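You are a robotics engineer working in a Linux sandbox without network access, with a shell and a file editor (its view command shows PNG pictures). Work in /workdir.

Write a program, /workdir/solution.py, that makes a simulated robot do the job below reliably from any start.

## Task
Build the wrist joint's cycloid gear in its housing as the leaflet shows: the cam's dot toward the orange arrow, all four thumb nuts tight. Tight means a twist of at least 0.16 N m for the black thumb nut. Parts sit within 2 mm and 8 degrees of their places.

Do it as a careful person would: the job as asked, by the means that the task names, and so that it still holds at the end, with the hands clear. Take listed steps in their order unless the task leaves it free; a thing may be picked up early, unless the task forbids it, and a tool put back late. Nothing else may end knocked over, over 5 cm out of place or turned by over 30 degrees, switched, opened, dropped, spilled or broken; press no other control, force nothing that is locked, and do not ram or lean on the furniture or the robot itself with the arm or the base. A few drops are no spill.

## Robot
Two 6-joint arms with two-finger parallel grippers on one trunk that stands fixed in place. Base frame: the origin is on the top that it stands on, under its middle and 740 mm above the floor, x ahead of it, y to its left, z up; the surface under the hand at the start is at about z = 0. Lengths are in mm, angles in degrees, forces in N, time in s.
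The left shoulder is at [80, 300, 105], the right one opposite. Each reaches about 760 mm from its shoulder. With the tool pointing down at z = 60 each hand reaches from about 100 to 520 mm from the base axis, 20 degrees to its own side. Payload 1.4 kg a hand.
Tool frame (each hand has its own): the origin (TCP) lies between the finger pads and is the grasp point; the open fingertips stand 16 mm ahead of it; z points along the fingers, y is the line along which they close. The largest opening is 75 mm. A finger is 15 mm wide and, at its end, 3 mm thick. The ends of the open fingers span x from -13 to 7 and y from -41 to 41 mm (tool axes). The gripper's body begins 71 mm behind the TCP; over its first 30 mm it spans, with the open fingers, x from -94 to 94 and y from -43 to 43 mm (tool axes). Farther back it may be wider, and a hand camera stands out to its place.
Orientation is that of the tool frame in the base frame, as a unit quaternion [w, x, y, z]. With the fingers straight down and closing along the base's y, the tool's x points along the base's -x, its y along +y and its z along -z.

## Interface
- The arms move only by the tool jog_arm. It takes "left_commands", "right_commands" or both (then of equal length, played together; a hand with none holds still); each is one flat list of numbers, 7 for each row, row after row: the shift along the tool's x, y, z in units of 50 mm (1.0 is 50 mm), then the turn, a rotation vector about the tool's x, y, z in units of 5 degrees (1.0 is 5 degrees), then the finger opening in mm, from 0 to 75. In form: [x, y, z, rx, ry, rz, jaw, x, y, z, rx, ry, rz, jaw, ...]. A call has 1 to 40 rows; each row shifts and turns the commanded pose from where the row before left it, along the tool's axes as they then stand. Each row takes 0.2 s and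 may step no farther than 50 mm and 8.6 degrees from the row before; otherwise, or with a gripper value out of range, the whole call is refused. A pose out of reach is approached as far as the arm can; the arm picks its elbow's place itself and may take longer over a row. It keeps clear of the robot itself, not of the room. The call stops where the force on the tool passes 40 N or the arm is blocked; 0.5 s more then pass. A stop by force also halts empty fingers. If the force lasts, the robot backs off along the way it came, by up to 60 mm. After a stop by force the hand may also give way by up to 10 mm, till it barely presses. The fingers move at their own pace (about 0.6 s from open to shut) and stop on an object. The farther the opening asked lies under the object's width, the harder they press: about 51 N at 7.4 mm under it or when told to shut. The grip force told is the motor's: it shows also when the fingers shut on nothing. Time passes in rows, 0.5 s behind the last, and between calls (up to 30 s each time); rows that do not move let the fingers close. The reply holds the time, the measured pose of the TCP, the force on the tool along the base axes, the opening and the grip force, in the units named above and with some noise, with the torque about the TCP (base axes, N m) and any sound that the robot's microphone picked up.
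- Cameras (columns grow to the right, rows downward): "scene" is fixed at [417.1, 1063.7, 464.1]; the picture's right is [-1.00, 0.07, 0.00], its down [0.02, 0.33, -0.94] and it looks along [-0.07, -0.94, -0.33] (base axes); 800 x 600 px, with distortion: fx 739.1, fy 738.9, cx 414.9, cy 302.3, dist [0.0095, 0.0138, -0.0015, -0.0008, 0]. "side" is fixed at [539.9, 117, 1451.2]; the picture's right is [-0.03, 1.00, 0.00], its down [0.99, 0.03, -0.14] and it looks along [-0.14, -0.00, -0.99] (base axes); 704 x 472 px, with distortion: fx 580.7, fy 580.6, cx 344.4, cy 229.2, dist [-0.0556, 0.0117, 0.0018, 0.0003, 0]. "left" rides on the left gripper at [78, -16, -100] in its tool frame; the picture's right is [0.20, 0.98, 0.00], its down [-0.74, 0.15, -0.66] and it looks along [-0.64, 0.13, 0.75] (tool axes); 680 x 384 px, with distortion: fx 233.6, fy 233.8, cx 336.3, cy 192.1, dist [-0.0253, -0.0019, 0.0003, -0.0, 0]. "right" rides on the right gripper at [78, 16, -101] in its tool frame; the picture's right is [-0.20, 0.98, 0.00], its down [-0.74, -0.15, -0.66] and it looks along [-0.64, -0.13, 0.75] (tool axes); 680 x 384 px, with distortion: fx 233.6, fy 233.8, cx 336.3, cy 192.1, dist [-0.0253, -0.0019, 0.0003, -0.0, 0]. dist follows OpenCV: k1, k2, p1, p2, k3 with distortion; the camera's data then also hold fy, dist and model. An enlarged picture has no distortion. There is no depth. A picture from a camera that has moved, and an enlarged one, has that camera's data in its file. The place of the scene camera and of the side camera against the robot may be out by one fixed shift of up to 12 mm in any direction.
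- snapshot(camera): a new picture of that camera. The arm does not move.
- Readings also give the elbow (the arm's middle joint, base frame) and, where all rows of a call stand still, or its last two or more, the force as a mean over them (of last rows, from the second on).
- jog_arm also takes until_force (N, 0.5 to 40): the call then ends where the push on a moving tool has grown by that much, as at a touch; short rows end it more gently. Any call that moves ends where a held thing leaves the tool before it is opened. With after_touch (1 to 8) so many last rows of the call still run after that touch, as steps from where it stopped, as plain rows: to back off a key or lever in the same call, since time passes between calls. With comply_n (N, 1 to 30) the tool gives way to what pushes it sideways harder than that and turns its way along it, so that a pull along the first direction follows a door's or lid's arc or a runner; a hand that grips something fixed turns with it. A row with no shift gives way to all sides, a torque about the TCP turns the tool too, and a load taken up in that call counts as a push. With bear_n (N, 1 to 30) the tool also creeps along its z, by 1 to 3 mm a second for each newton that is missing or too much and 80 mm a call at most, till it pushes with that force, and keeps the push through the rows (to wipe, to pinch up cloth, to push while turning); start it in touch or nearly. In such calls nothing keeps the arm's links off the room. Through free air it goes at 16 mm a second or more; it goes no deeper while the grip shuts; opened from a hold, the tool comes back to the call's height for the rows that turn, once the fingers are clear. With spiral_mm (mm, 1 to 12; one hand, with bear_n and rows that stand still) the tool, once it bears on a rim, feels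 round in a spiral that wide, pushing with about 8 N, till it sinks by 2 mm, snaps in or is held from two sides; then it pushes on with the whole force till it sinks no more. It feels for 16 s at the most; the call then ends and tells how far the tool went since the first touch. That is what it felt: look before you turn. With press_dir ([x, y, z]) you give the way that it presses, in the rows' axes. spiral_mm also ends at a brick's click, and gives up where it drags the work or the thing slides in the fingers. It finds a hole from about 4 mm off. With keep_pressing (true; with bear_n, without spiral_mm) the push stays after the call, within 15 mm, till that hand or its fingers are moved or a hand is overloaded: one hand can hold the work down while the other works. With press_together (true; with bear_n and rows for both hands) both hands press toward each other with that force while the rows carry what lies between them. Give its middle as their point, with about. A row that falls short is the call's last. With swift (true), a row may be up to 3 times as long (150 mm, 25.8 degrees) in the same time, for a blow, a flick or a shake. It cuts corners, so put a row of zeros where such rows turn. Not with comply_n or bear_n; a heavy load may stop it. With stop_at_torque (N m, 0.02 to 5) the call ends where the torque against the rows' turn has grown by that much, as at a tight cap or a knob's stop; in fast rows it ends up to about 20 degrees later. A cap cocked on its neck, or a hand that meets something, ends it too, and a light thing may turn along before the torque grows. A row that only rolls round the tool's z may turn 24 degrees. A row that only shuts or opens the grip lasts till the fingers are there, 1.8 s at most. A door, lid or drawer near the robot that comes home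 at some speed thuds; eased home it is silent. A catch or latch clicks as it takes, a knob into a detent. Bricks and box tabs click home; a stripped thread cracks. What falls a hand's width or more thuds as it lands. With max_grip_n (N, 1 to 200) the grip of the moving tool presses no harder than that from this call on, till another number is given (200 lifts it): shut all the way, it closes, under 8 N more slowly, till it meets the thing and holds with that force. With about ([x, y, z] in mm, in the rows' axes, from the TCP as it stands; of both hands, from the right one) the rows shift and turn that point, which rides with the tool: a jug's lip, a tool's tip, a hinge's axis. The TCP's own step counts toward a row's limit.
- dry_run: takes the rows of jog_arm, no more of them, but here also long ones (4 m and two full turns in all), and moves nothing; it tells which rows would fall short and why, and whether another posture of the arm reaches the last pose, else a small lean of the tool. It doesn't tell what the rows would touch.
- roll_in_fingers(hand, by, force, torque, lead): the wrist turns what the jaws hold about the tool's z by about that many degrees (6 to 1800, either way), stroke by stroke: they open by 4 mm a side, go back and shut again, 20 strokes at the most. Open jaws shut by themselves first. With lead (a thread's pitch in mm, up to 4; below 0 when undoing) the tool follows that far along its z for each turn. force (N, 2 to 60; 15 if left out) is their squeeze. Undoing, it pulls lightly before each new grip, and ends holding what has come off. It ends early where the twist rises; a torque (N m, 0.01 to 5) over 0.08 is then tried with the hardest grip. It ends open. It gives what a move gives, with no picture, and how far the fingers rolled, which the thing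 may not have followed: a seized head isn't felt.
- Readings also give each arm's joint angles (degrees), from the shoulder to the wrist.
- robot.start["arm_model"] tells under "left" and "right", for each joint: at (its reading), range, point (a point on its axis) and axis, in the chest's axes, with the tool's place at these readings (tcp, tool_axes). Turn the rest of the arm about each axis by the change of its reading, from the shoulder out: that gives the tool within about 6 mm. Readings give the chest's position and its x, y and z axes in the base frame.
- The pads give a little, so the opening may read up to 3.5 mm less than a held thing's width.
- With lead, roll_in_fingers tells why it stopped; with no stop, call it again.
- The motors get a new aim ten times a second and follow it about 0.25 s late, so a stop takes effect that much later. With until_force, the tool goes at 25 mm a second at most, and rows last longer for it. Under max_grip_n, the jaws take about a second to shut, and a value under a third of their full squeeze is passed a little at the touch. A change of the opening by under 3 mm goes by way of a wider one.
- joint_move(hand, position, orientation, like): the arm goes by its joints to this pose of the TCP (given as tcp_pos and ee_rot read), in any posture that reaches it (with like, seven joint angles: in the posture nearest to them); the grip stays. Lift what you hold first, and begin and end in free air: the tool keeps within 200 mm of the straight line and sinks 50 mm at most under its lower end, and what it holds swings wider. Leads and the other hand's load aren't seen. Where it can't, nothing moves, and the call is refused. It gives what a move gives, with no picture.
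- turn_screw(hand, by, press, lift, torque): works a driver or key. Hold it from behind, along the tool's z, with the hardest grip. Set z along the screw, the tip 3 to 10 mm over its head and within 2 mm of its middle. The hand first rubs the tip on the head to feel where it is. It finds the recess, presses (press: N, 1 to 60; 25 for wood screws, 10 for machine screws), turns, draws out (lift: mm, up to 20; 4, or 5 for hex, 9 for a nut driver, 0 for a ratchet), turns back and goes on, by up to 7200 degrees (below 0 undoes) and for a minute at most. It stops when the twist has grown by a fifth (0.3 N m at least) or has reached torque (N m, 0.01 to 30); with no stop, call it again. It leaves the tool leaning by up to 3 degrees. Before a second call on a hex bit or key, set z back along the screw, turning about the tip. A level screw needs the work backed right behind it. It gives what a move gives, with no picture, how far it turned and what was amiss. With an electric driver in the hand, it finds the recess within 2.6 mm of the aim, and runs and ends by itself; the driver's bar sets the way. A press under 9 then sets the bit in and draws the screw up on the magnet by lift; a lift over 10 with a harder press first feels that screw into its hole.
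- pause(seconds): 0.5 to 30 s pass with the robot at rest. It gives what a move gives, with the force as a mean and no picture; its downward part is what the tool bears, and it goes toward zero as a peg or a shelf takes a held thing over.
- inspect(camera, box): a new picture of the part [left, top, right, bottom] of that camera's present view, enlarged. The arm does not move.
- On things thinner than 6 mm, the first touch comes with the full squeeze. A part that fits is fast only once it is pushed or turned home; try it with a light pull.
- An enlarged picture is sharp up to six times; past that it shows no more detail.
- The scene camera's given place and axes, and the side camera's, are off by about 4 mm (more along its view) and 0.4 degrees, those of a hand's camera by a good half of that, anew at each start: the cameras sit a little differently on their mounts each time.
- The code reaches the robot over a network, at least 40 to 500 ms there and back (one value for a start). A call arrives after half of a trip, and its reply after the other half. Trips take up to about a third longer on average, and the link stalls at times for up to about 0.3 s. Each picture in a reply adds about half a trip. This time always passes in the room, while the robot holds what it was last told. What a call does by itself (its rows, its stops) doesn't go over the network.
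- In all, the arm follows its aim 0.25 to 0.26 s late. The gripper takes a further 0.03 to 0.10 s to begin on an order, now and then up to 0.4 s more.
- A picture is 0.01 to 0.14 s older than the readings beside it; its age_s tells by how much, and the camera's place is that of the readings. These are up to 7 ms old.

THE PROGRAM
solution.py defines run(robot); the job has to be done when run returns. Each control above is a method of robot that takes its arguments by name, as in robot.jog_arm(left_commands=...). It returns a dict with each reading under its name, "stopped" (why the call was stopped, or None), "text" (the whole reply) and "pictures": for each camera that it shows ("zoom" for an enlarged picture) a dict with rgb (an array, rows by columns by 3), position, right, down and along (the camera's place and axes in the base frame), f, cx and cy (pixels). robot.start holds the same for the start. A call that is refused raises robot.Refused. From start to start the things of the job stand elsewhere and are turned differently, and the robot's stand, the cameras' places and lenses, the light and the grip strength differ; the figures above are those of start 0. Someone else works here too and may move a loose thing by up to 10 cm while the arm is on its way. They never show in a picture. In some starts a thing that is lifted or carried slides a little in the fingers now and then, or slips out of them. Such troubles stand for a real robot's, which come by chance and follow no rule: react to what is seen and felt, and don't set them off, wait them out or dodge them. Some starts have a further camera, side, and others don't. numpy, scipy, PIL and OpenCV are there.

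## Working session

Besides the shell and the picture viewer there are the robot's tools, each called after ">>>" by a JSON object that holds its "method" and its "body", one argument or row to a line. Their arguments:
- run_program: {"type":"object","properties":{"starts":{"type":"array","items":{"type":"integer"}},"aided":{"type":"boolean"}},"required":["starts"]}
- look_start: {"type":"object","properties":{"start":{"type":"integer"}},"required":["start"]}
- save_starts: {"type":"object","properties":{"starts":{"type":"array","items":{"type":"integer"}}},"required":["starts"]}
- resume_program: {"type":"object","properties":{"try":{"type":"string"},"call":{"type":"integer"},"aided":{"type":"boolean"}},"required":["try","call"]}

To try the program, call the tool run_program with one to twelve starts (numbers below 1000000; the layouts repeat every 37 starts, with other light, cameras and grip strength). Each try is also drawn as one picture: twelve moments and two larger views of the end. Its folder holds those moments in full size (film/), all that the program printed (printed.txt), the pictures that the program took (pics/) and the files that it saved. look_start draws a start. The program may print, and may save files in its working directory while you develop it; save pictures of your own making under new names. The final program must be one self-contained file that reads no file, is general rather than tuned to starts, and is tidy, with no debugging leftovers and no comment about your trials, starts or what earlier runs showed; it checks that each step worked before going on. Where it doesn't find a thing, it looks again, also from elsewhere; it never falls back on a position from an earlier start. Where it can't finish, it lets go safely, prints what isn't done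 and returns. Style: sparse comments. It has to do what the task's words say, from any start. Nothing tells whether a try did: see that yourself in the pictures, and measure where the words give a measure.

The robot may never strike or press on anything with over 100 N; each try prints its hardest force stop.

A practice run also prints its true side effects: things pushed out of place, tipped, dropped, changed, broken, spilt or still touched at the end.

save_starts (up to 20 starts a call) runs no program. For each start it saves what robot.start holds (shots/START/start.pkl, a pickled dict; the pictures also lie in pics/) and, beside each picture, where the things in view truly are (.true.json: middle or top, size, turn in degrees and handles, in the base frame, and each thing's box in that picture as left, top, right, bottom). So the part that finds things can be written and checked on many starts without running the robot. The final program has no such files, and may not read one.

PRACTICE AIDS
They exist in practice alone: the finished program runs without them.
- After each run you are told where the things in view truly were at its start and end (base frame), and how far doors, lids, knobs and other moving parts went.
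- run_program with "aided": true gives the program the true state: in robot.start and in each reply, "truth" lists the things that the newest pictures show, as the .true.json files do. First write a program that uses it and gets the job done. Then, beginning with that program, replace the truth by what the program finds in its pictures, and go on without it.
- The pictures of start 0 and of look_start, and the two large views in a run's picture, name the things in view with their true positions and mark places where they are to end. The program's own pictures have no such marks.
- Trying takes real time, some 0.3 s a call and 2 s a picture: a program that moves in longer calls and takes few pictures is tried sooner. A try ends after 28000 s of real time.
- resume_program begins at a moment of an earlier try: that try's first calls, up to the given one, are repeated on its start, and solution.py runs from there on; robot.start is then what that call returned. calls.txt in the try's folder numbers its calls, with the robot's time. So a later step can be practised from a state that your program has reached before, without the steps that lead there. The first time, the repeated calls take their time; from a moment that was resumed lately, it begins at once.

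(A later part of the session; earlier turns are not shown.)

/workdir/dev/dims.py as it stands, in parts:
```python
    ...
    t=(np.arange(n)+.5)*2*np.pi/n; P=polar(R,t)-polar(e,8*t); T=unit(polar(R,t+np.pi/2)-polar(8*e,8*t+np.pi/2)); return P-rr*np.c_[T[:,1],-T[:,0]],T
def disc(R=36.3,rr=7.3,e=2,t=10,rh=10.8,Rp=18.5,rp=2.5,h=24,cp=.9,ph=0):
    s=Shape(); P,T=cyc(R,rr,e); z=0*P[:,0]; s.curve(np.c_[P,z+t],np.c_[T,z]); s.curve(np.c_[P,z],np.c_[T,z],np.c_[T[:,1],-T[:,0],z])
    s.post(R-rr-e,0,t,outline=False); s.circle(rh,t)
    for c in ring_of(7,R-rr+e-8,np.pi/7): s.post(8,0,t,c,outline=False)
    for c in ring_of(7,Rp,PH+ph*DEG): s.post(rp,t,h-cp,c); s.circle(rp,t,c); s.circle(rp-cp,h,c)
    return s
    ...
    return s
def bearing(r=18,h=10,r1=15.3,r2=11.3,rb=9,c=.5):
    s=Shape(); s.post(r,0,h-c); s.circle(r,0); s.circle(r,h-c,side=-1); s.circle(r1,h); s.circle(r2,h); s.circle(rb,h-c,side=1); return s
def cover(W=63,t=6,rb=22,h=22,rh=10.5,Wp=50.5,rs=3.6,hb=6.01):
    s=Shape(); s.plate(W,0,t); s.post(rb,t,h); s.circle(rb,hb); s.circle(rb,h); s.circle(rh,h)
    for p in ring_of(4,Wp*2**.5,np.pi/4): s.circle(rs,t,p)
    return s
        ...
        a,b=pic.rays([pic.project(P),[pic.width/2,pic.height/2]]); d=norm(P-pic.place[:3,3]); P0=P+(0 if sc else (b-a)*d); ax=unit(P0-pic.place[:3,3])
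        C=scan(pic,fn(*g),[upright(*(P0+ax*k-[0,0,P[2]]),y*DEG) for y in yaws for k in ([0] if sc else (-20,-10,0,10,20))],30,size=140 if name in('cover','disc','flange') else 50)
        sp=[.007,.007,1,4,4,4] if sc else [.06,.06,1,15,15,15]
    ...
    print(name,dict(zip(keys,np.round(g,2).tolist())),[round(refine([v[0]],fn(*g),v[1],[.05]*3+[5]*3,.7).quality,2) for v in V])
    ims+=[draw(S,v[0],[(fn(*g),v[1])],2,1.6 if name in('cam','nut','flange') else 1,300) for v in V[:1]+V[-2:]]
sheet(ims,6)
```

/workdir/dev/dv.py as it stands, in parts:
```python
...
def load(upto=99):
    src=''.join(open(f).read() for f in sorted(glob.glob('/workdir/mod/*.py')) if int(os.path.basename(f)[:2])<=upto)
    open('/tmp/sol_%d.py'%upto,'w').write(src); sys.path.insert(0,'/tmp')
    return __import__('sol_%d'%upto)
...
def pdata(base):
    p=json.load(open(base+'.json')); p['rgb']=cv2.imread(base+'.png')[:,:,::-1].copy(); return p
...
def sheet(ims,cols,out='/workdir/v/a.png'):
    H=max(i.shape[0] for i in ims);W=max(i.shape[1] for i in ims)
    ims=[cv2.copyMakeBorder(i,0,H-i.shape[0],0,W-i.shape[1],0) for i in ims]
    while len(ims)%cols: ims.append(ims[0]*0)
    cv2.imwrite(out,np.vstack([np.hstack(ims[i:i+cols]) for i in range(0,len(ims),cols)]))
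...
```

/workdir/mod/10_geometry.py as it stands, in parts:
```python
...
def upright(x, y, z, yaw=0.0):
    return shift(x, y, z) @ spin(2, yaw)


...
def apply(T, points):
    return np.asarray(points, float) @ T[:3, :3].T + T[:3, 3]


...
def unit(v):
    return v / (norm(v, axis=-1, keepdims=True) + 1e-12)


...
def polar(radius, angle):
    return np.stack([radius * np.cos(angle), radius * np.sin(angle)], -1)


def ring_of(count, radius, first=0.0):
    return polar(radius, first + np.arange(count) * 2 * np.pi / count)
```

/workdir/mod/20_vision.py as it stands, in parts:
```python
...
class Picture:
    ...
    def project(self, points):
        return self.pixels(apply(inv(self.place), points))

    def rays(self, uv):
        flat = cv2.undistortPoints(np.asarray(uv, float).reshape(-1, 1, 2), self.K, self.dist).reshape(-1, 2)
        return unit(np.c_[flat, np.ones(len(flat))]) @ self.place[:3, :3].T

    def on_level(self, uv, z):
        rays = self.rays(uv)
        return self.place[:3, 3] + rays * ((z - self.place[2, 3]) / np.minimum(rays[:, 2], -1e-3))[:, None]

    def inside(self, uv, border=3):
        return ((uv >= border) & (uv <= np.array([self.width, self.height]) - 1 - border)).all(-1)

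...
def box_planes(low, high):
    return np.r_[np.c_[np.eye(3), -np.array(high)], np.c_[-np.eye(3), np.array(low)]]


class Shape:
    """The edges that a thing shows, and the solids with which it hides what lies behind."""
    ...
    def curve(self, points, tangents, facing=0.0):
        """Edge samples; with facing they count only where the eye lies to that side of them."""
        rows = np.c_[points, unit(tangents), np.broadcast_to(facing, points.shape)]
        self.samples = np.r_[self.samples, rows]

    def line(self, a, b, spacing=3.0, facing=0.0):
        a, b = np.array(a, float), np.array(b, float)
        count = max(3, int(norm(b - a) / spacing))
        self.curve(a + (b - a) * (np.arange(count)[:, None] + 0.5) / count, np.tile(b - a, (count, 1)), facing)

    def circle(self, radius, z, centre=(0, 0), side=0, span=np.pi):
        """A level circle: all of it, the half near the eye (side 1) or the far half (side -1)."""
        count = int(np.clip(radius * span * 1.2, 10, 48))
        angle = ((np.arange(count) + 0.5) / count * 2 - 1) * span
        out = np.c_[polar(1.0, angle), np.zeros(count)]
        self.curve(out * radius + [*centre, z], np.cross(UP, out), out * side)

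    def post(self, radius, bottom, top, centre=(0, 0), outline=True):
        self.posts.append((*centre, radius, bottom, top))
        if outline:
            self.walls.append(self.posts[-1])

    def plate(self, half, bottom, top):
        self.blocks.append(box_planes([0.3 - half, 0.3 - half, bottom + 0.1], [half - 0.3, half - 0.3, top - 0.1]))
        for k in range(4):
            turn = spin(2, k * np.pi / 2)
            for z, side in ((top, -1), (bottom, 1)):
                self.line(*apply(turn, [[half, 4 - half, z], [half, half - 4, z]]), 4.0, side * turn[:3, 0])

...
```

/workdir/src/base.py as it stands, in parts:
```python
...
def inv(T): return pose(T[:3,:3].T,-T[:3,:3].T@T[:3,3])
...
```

View /workdir/v/a.png

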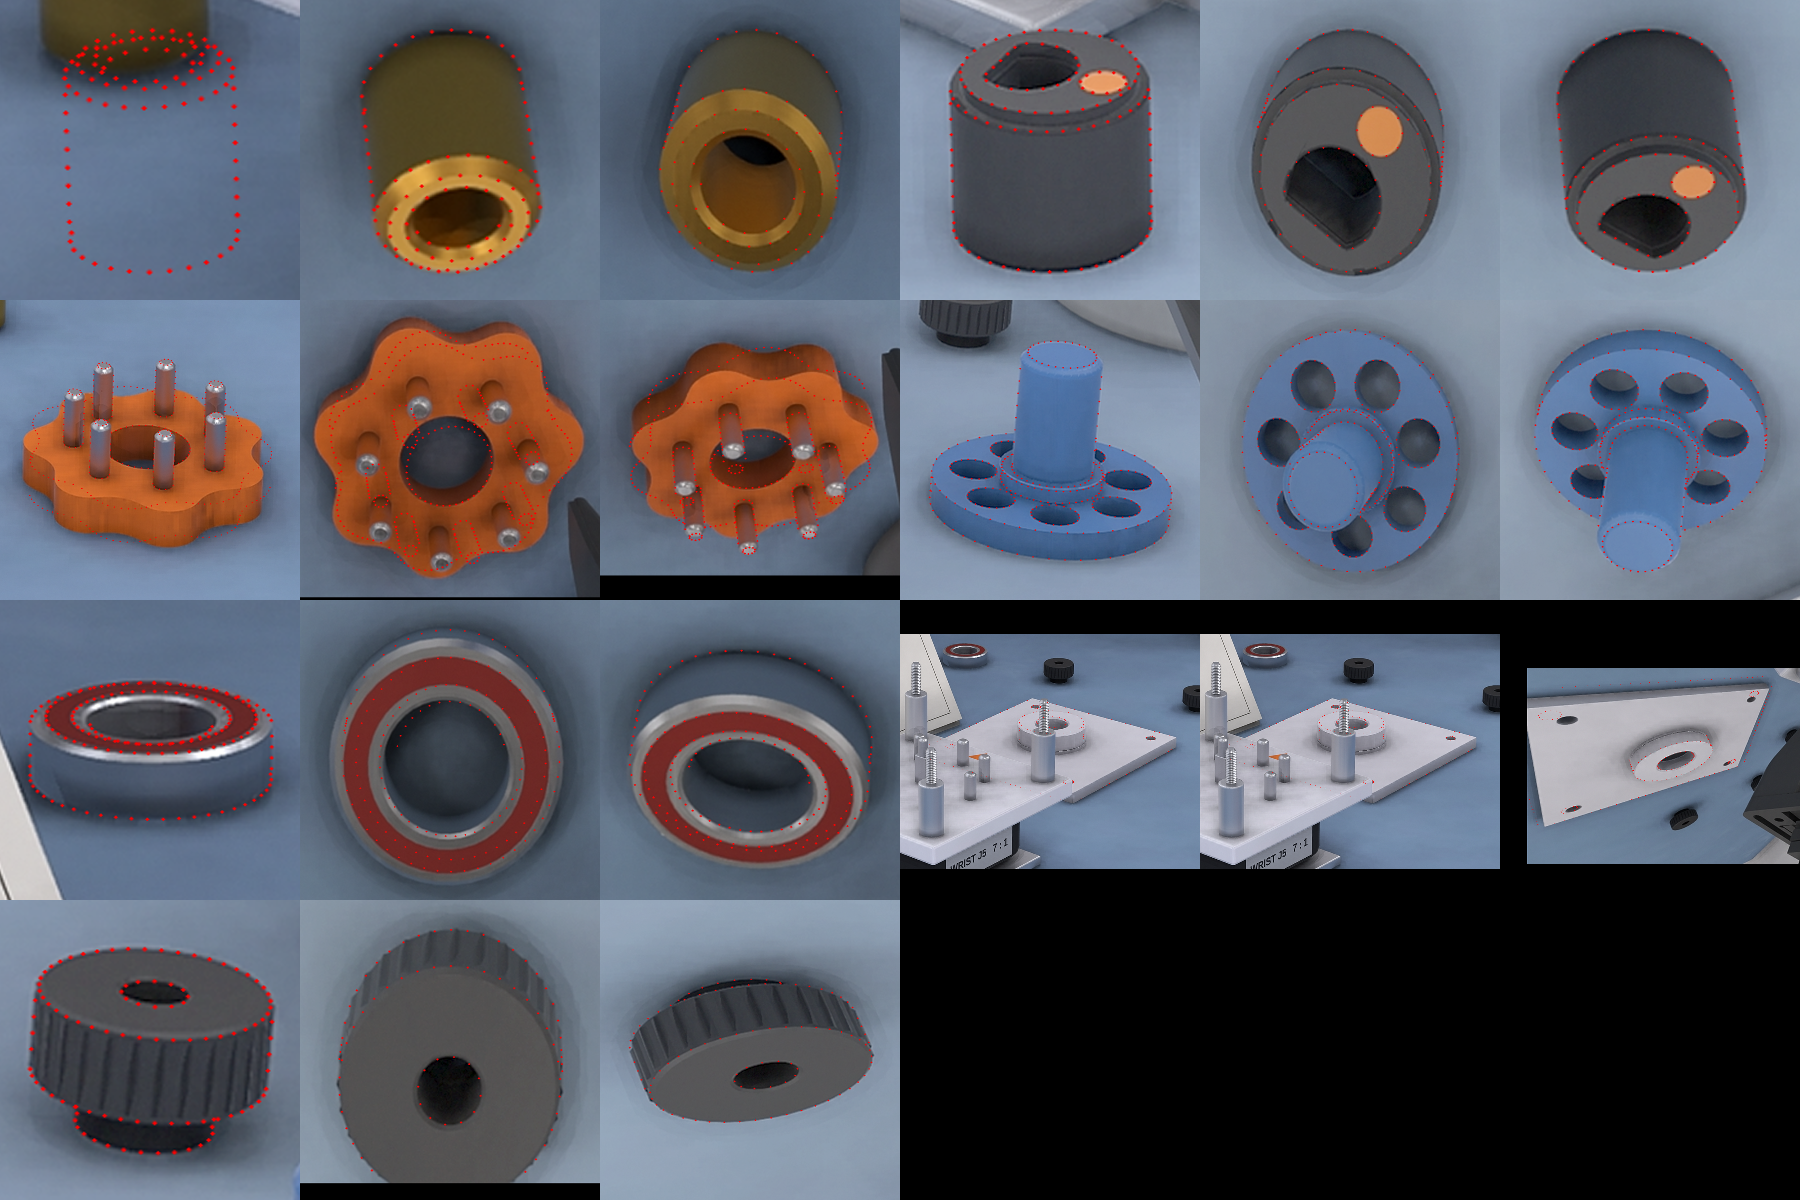

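```bash
cd /workdir/dev; sed -i 's/^PH=0/PH=np.pi\/7/; s/def disc(R=36.3,rr=7.3,e=2,t=10,rh=10.8/def disc(R=36.3,rr=7.3,e=2.4,t=10,rh=10.8/; s/def bearing(r=18,h=10,r1=15.3,r2=11.3,rb=9,c=.5)/def bearing(r=18,h=10,r1=15.7,r2=11.9,rb=9.7,c=1)/; s/def cover(W=63,t=6,rb=22,h=22,rh=10.5,Wp=50.5,rs=3.6,hb=6.01)/def cover(W=63,t=7,rb=22.5,h=22,rh=10.5,Wp=50.5,rs=3.6,hb=7.01)/; s/(-20,-10,0,10,20)/(-30,-24,-18,-12,-6,0,6,12,18,24,30)/; s/,300) for v/,440) for v/; s/sheet(ims,6)/sheet(ims,3)/' dims.py; python3 dims.py disc bearing cover; cd ..; ls runs/003_start6/pics/*zoom.png | tr '\n' ' '
```

```text
disc {'R': 36.27, 'rr': 7.51, 'e': 2.46, 't': 9.84, 'rh': 10.83, 'Rp': 18.64, 'rp': 2.5, 'h': 24.54, 'cp': 0.98, 'ph': 0.01} [np.float64(0.94), np.float64(0.84), np.float64(0.95), np.float64(0.85), np.float64(0.89)]
bearing {'r': 17.89, 'h': 9.63, 'r1': 15.64, 'r2': 12.01, 'rb': 9.64, 'c': 0.87} [np.float64(0.86), np.float64(0.86), np.float64(0.98), np.float64(0.92)]
cover {'W': 63.79, 't': 7.29, 'rb': 22.65, 'h': 21.81, 'rh': 10.44, 'Wp': 50.85, 'rs': 3.36, 'hb': 7.44} [np.float64(0.62), np.float64(0.61)]
runs/003_start6/pics/001_zoom.png runs/003_start6/pics/002_zoom.png runs/003_start6/pics/003_zoom.png runs/003_start6/pics/004_zoom.png runs/003_start6/pics/005_zoom.png runs/003_start6/pics/006_zoom.png runs/003_start6/pics/007_zoom.png runs/003_start6/pics/008_zoom.png runs/003_start6/pics/009_zoom.png runs/003_start6/pics/010_zoom.png runs/003_start6/pics/011_zoom.png runs/003_start6/pics/012_zoom.png runs/003_start6/pics/013_zoom.png 
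```

View /workdir/v/a.png

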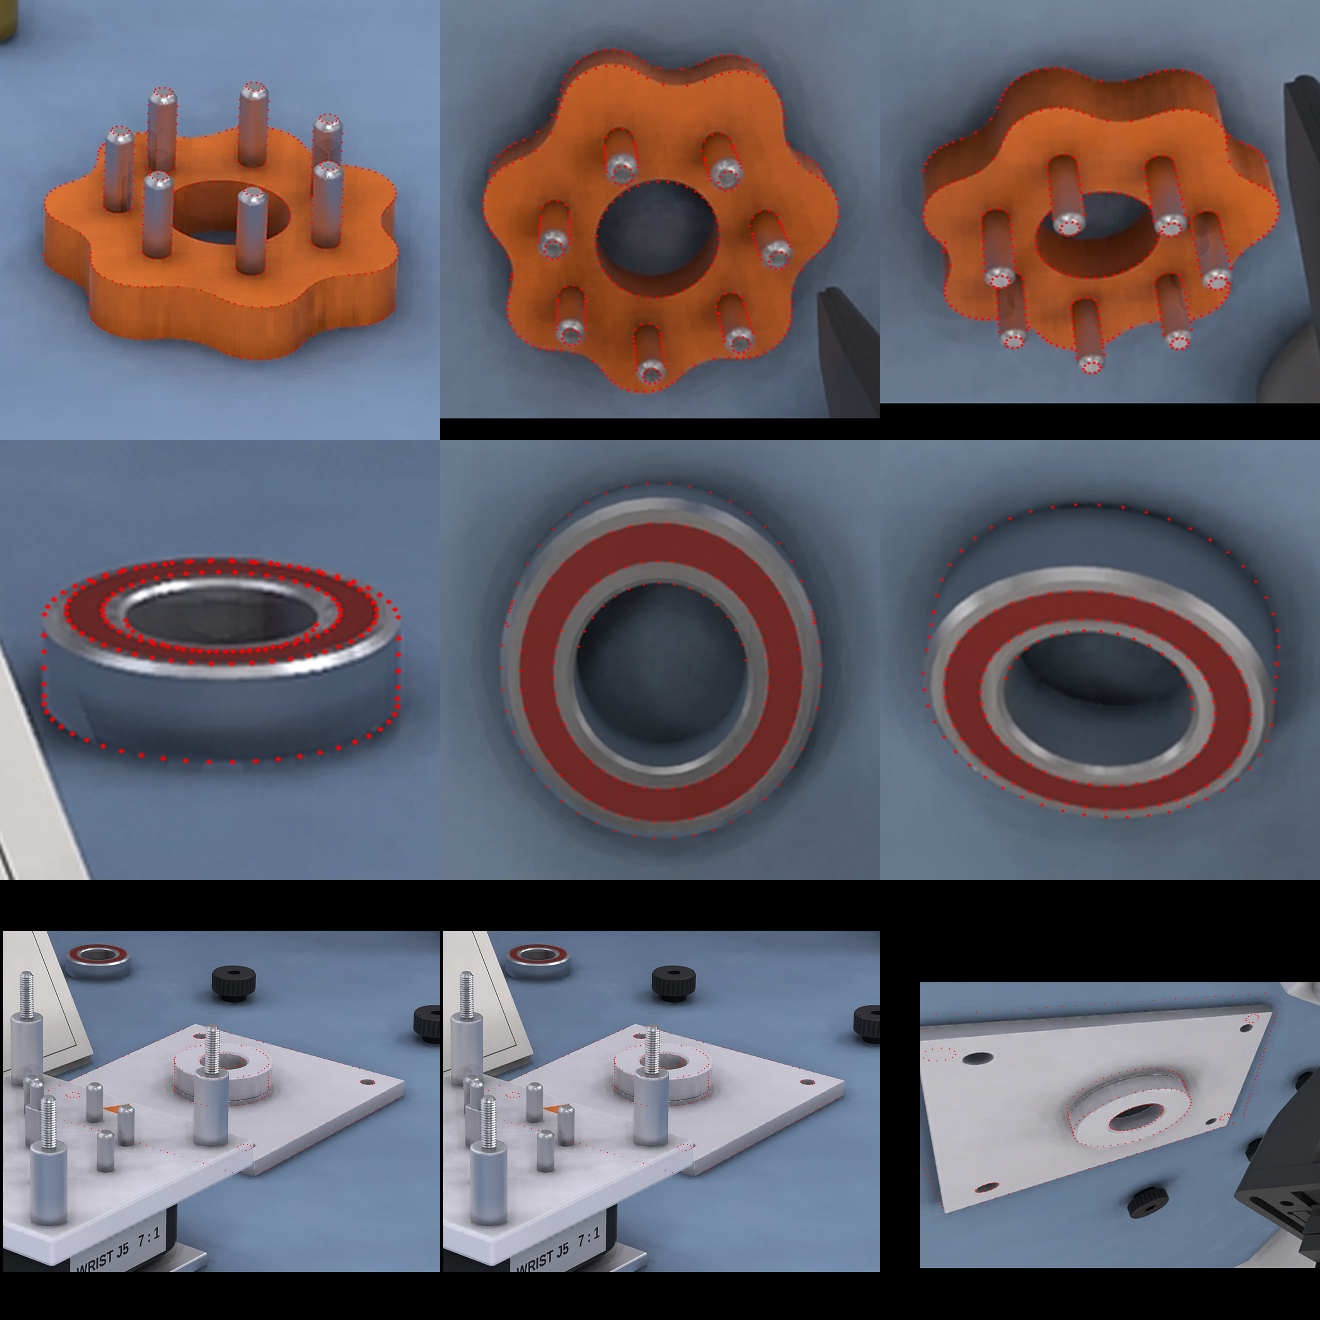

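```bash
cd /workdir; cat > mod/30_things.py <<'EOF'
# ---------------------------------------------------------------- the things of the job

# The housing's frame: origin on top of its plate, x toward the arrow, y toward the leaflet.
PLATE_HEIGHT = 54.0
ECCENTRIC = 2.5
PINS = ring_of(8, 36.3)
STUDS = ring_of(4, 50.5 * np.sqrt(2), np.pi / 4)
DISC_PINS = ring_of(7, 18.6, np.pi / 7)
STUD_TOP = 50.15


def housing_shape():
    shape = Shape()
    shape.plate(63, -12, 0)
    shape.blocks.append(box_planes([-52, -52, -PLATE_HEIGHT], [52, 52, -12]))
    arrow = [(47.5, -6, 0), (59.5, 0, 0), (47.5, 6, 0)]
    for k in range(3):
        shape.line(arrow[k - 1], arrow[k], 2.0)
    for pin in PINS:
        shape.post(3.5, 0, 14.8, pin)
        shape.circle(3.5, 0, pin)
        shape.circle(2.3, 16, pin)
    for stud in STUDS:
        shape.post(7, 0, 29.75, stud)
        shape.post(2.9, 29.75, STUD_TOP - 1, stud)
        for radius, z in ((7, 0), (7, 29.75), (2.9, 29.75), (1.95, STUD_TOP)):
            shape.circle(radius, z, stud)
    shape.post(4.75, 0, 17.4, outline=False)
    shape.post(2.8, 17.4, 27)
    shape.circle(4.75, 0, span=2.1)
    shape.circle(4.75, 17.4, span=2.1)
    shape.circle(1.6, 28)
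    return shape


def roller_shape():
    shape = Shape()
    shape.post(7, 0, 14.8)
    for radius, z, side in ((7, 0, 0), (7, 14.8, 0), (5.87, 16, 0), (4.45, 16, 0), (3.7, 15.3, -1)):
        shape.circle(radius, z, side=side)
    return shape


def cam_shape():
    shape = Shape()
    shape.post(10.45, 0, 16.4)
    shape.post(9.35, 16.4, 18, outline=False)
    shape.circle(10.45, 0)
    shape.circle(10.45, 16.4, side=1)
    shape.circle(9.35, 18)
    shape.circle(2.45, 18, (6.35, 0))
    shape.circle(5.3, 18, (-ECCENTRIC, 0), span=2.24)
    shape.line((-ECCENTRIC - 3.3, -4.1, 18), (-ECCENTRIC - 3.3, 4.1, 18), 1.5)
    return shape


def disc_shape():
    shape = Shape()
    t = (np.arange(112) + 0.5) * 2 * np.pi / 112
    out = np.c_[unit(polar(36.3, t) - polar(8 * ECCENTRIC, 8 * t)), 0 * t]
    rim = np.c_[polar(36.3, t) - polar(ECCENTRIC, 8 * t), 0 * t] - 7.5 * out
    shape.curve(rim + 10 * UP, np.cross(UP, out))
    shape.curve(rim, np.cross(UP, out), out)
    shape.circle(10.85, 10)
    shape.post(26.3, 0, 10, outline=False)
    for pin in DISC_PINS:
        shape.post(8, 0, 10, unit(pin) * 23.3, outline=False)
        shape.post(2.5, 10, 23.5, pin)
        shape.circle(2.5, 10, pin)
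        shape.circle(1.5, 24.5, pin)
    return shape


def flange_shape():
    shape = Shape()
    shape.post(28, 0, 7)
    shape.post(11.85, 7, 10, outline=False)
    shape.post(9.4, 10, 38.7)
    for radius, z in ((28, 0), (28, 7), (11.85, 7), (11.85, 10), (9.4, 10), (7.95, 40.2)):
        shape.circle(radius, z)
    for hole in DISC_PINS:
        shape.circle(5.55, 7, hole)
    return shape


def bearing_shape():
    shape = Shape()
    shape.post(18, 0, 8.9)
    for radius, z, side in ((18, 0, 0), (18, 8.9, -1), (15.7, 9.8, 0), (12.05, 9.8, 0), (9.7, 8.9, 1)):
        shape.circle(radius, z, side=side)
    return shape


def cover_shape():
    shape = Shape()
    shape.plate(63, 0, 7)
    shape.post(22.4, 7, 21.6)
    for radius, z in ((22.4, 7), (22.4, 21.6), (10.35, 21.6)):
        shape.circle(radius, z)
    for hole in STUDS:
        shape.circle(3.4, 7, hole)
    return shape


def nut_shape():
    shape = Shape()
    shape.post(11.6, 5.5, 14.4)
    shape.post(6.8, 0, 5.5)
    for radius, z, side in ((6.8, 0, 0), (11.6, 5.5, 1), (11.35, 14.4, 0), (3.25, 14.4, 0)):
        shape.circle(radius, z, side=side)
    return shape


HOUSING = housing_shape()


EOF
cat > dev/env.py <<'EOF'
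from dv import *
S=load(30); from sol_30 import *
from scipy.optimize import least_squares
def seg(im,pic,T,a,b,c=(0,0,255),sc=1):
    P=apply(T,np.linspace(a,b,30)); k=apply(inv(pic.place),P)[:,2]>20; cv2.polylines(im,[(pic.project(P[k])*sc*16).astype('i')],False,c,1,cv2.LINE_AA,4)
ims=[]
for st,H in ((0,(357.1,123.8,-135)),(7,(371.4,-138.7,-45))):
  for cam in ('scene','side'):
    pic=Picture(pdata(f'/workdir/shots/{st}/pics/000_{cam}')); T=upright(H[0],H[1],0,H[2]*DEG); sc=1.2
    im=cv2.resize(pic.rgb[:,:,::-1],None,fx=sc,fy=sc,interpolation=cv2.INTER_CUBIC)
    for x in range(-700,701,100): seg(im,pic,T,(x,-500,0),(x,400,0),(0,0,255) if x==0 else (0,255,255),sc)
    for y in range(-500,401,100): seg(im,pic,T,(-700,y,0),(700,y,0),(0,0,255) if y==0 else (0,255,255),sc)
    ims.append(im)
sheet(ims,2)
EOF
cd dev; python3 env.py
```

```text
(no output)
```

View /workdir/v/a.png

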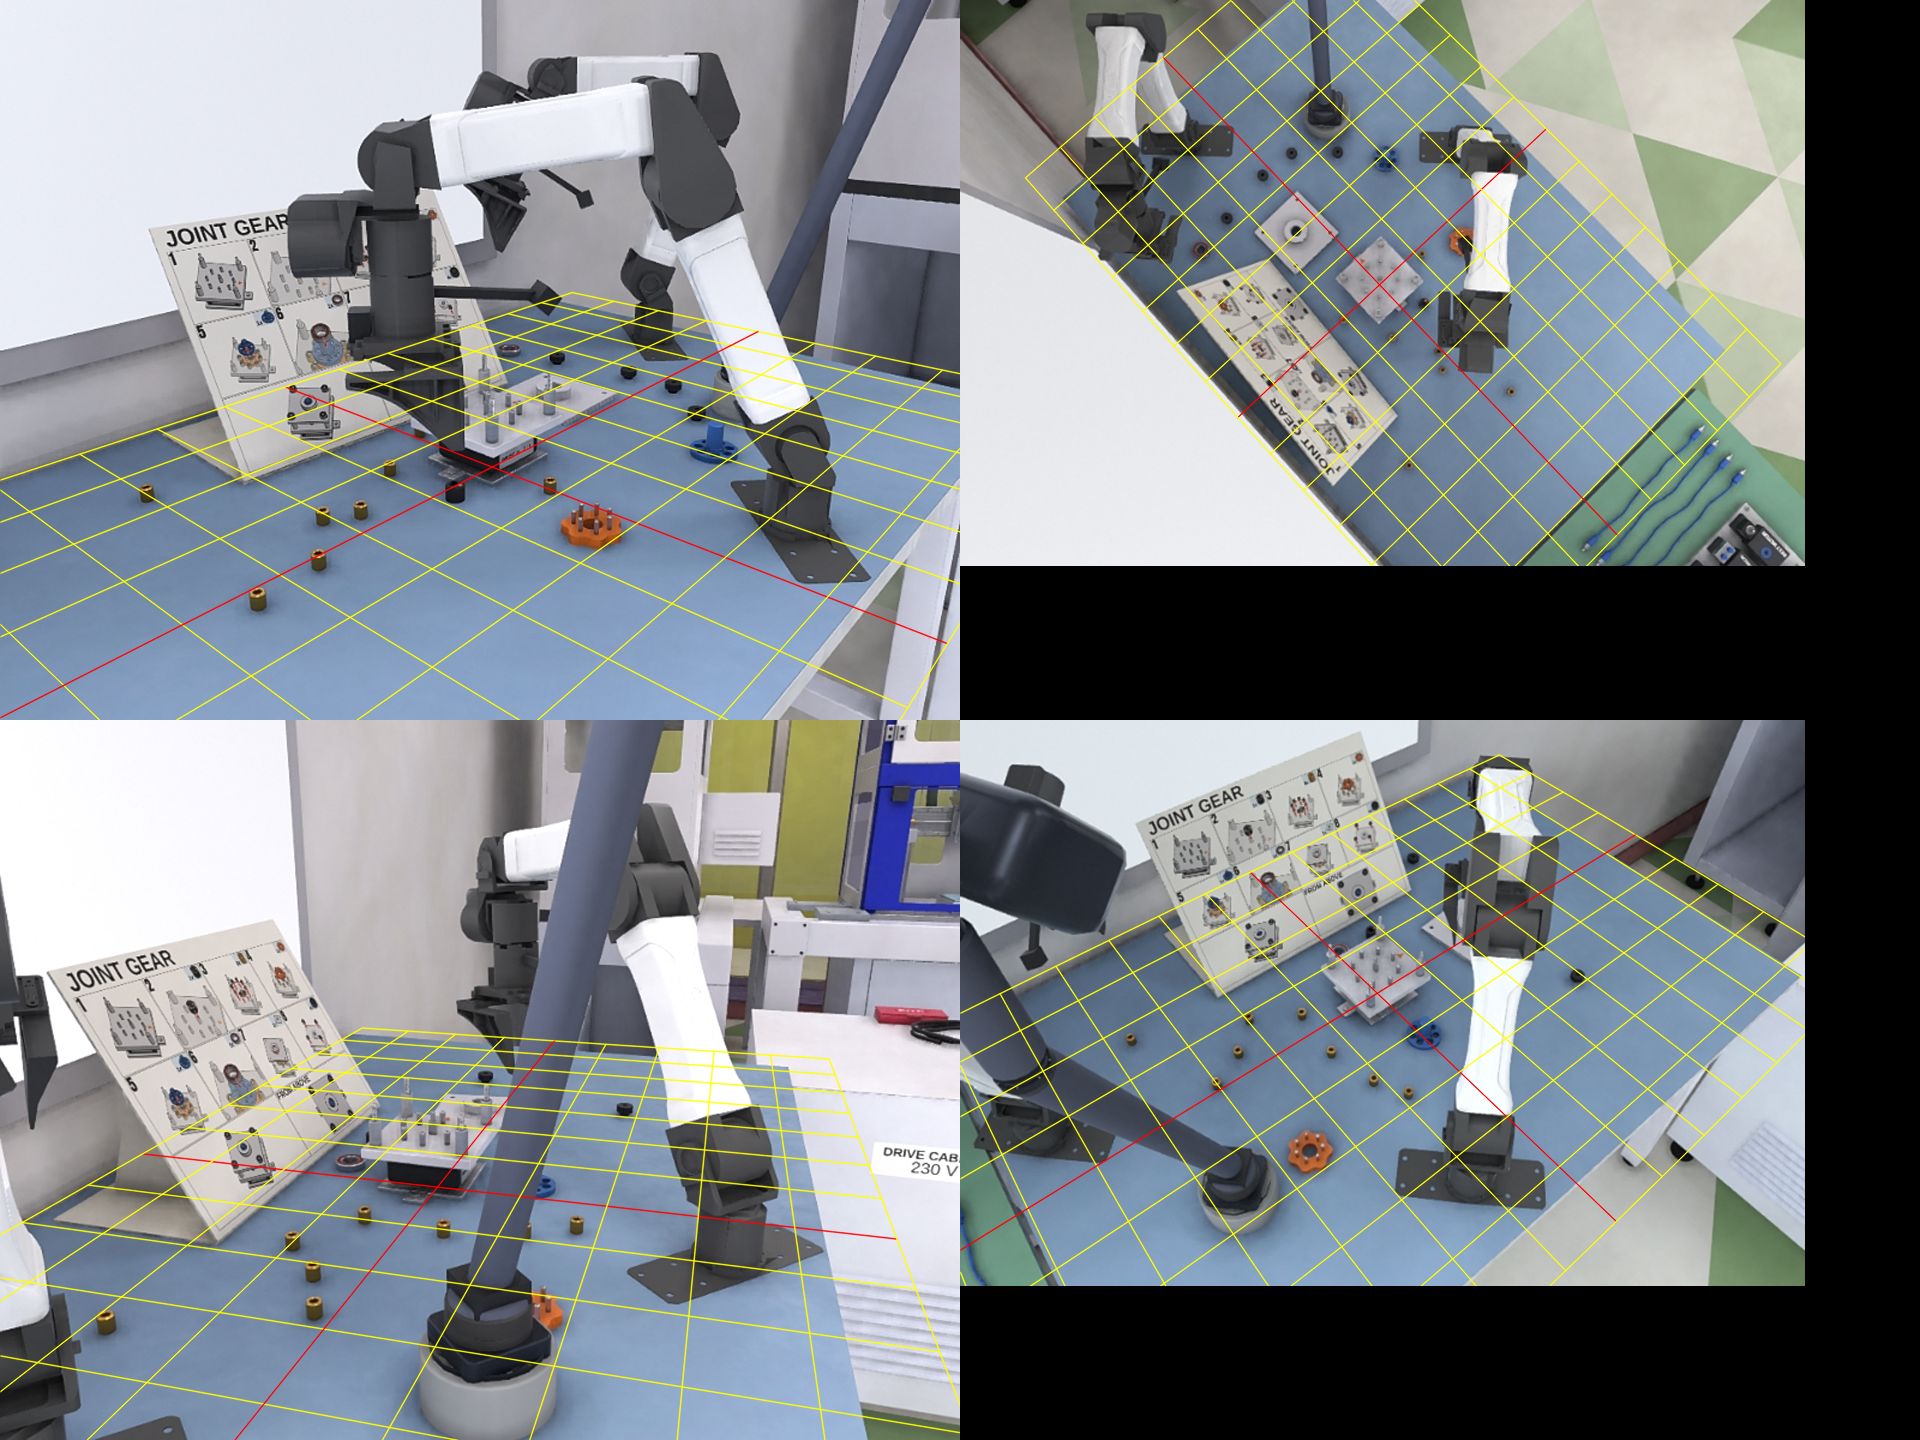

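```bash
cd /workdir/dev; cat > env2.py <<'EOF'
from dv import *
S=load(30); from sol_30 import *
def tri(pics,uvs):
    A=0;b=0
    for p,u in zip(pics,uvs):
        d=p.rays([u])[0]; M=np.eye(3)-np.outer(d,d); A=A+M; b=b+M@p.place[:3,3]
    return np.linalg.solve(A,b)
for st,H,oy,a,b in ((0,(357.1,123.8,-135),0,[(244,483),(150,228),(437,190),(507,383),(163,430)],[(1398,412),(1330,487),(1177,289),(1277,257),None]),(7,(371.4,-138.7,-45),720,[(218,1243),(48,971),(275,920),(378,1107),(55,1218)],[(1217,996),(1136,822),(1361,732),(1411,890),(1165,945)])):
    pics=[Picture(pdata(f'/workdir/shots/{st}/pics/000_{c}')) for c in ('scene','side')]; T=inv(upright(H[0],H[1],0,H[2]*DEG))
    P=np.array([apply(T,tri(pics,[(np.array(u)-[0,oy])/1.2,(np.array(v)-[960,oy])/1.2])) for u,v in zip(a,b) if v]); print(P, norm(P[0]-P[3]),norm(P[1]-P[2]),norm(P[0]-P[1]),norm(P[2]-P[3]))
    pic=pics[0]
    for u in ([(790,270),(905,10)] if st==0 else [(500,1260),(560,1000),(622,730)]):
        d=pic.rays([(np.array(u)-[0,oy])/1.2])[0]; o=pic.place[:3,3]; print('pole',o-d*o[1]/d[1])
    if st==7: print('plate',pics[1].on_level((np.array([(1397,1195),(1545,1207),(1543,1160),(1403,1148)])-[960,720])/1.2,0))
EOF
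python3 env2.py
```

```text
[[-223.3   156.5    13.32]
 [-214.18  315.66  273.06]
 [ 207.04  283.49  271.52]
 [ 180.54  121.89   23.99]] 405.46200699299095 422.4531283388798 304.7589953305942 296.79390254153975
pole [-27.84   0.   199.89]
pole [-127.56    0.    502.65]
[[-217.11  149.66   16.76]
 [-216.87  296.53  277.07]
 [ 197.19  292.48  276.63]
 [ 203.06  153.68   14.35]
 [-233.65  311.94   25.84]] 420.19422952140457 414.0755242392257 298.88526302618584 296.7957328244604
pole [-13.63   0.   128.97]
pole [-78.96   0.   321.69]
pole [-124.28    0.    455.87]
plate [[  23.47 -203.31    0.  ]
 [  27.69 -399.97    0.  ]
 [  95.82 -400.38    0.  ]
 [  93.24 -205.55    0.  ]]
```

```bash
cd /workdir/dev; cat > col.py <<'EOF'
from dv import *
S=load(30); from sol_30 import *
tab=[];pts=[]
for st in range(37):
  for cam in ('scene','side','left','right'):
    pic=Picture(pdata(f'/workdir/shots/{st}/pics/000_{cam}')); f=np.log(cv2.GaussianBlur(pic.rgb.astype('f'),(0,0),.8)+8); ch=np.dstack([f[...,0]-f[...,1],f[...,1]-f[...,2],f[...,1]])
    g=np.mgrid[100:500:8,-400:400:8].reshape(2,-1).T; uv=pic.project(np.c_[g,0*g[:,0]]); k=pic.inside(uv)&(apply(inv(pic.place),np.c_[g,0*g[:,0]])[:,2]>20); c=ch[uv[k,1].astype(int),uv[k,0].astype(int)]
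    b=c[(c[:,0]+c[:,1]<-.17)&(c[:,2]>4)]
    if len(b)<100: continue
    t=np.median(b,0); tab.append(np.r_[t,b.std(0),len(b)/len(c)])
    if cam in('left','right'):
        for th in json.load(open(f'/workdir/shots/{st}/pics/000_{cam}.true.json'))['things']:
            l,tp,r,bt=[int(x) for x in th['box']]; p=ch[max(tp,0):bt,max(l,0):r].reshape(-1,3)-t
            if len(p)>30: pts.append((th['name'].split()[-1],p[np.random.choice(len(p),150)]))
tab=np.array(tab); print(np.percentile(tab,[0,5,50,95,100],axis=0))
col={'cam':(0,0,0),'roller':(0,160,200),'disc':(0,110,255),'flange':(255,60,0),'bearing':(160,0,160),'cover':(0,160,0),'nut':(90,90,90)}
ims=[]
for ax in (1,2):
    im=np.full((600,700,3),255,'u1'); P=lambda a,b:(int(200+a*330),int((400-b*250) if ax==1 else 200-b*180))
    for v in np.arange(-2,2,.25): cv2.line(im,P(v,-3),P(v,3),(200,200,200) if v else (0,0,0)); cv2.line(im,P(-3,v),P(3,v),(200,200,200) if v else (0,0,0))
    for n,p in pts:
        for q in p: cv2.circle(im,P(q[0],q[ax]),0,col[n])
    ims.append(im)
sheet(ims,2)
EOF
python3 col.py
```

```text
Traceback (most recent call last):
  File "/workdir/dev/col.py", line 13, in <module>
    l,tp,r,bt=[int(x) for x in th['box']]; p=ch[max(tp,0):bt,max(l,0):r].reshape(-1,3)-t
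                               ~~^^^^^^^
KeyError: 'box'
```

```bash
cd /workdir/dev; python3 -c "
import json; d=json.load(open('/workdir/shots/1/pics/000_left.true.json')); print({k:(v if k!='things' else v[:2]) for k,v in d.items()})"
```

```text
{'time_s': 0.0, 'things': [{'name': 'eccentric cam', 'centre': [425.0, 133.0, 9.0], 'size': [21.0, 21.0, 18.0], 'yaw': -166.0, 'tilt': 0, 'foot_top_z': [0.0, 18.0], 'box': [137, 93, 173, 123]}, {'name': 'bronze roller', 'centre': [332.0, 317.0, 8.0], 'size': [14.0, 14.0, 16.0], 'yaw': 21.0, 'tilt': 0, 'foot_top_z': [0.0, 16.0], 'box': [369, 28, 391, 52]}]}
```

```bash
cd /workdir/dev; sed -i "s/            l,tp,r,bt=/            if 'box' not in th: continue\n            l,tp,r,bt=/" col.py; python3 col.py
```

```text
[[-0.23 -0.24  4.43  0.01  0.01  0.08  0.37]
 [-0.2  -0.21  4.56  0.01  0.01  0.11  0.43]
 [-0.15 -0.17  4.82  0.02  0.02  0.15  0.64]
 [-0.1  -0.12  5.03  0.05  0.05  0.21  0.8 ]
 [-0.08 -0.05  5.21  0.06  0.06  0.28  0.95]]
```

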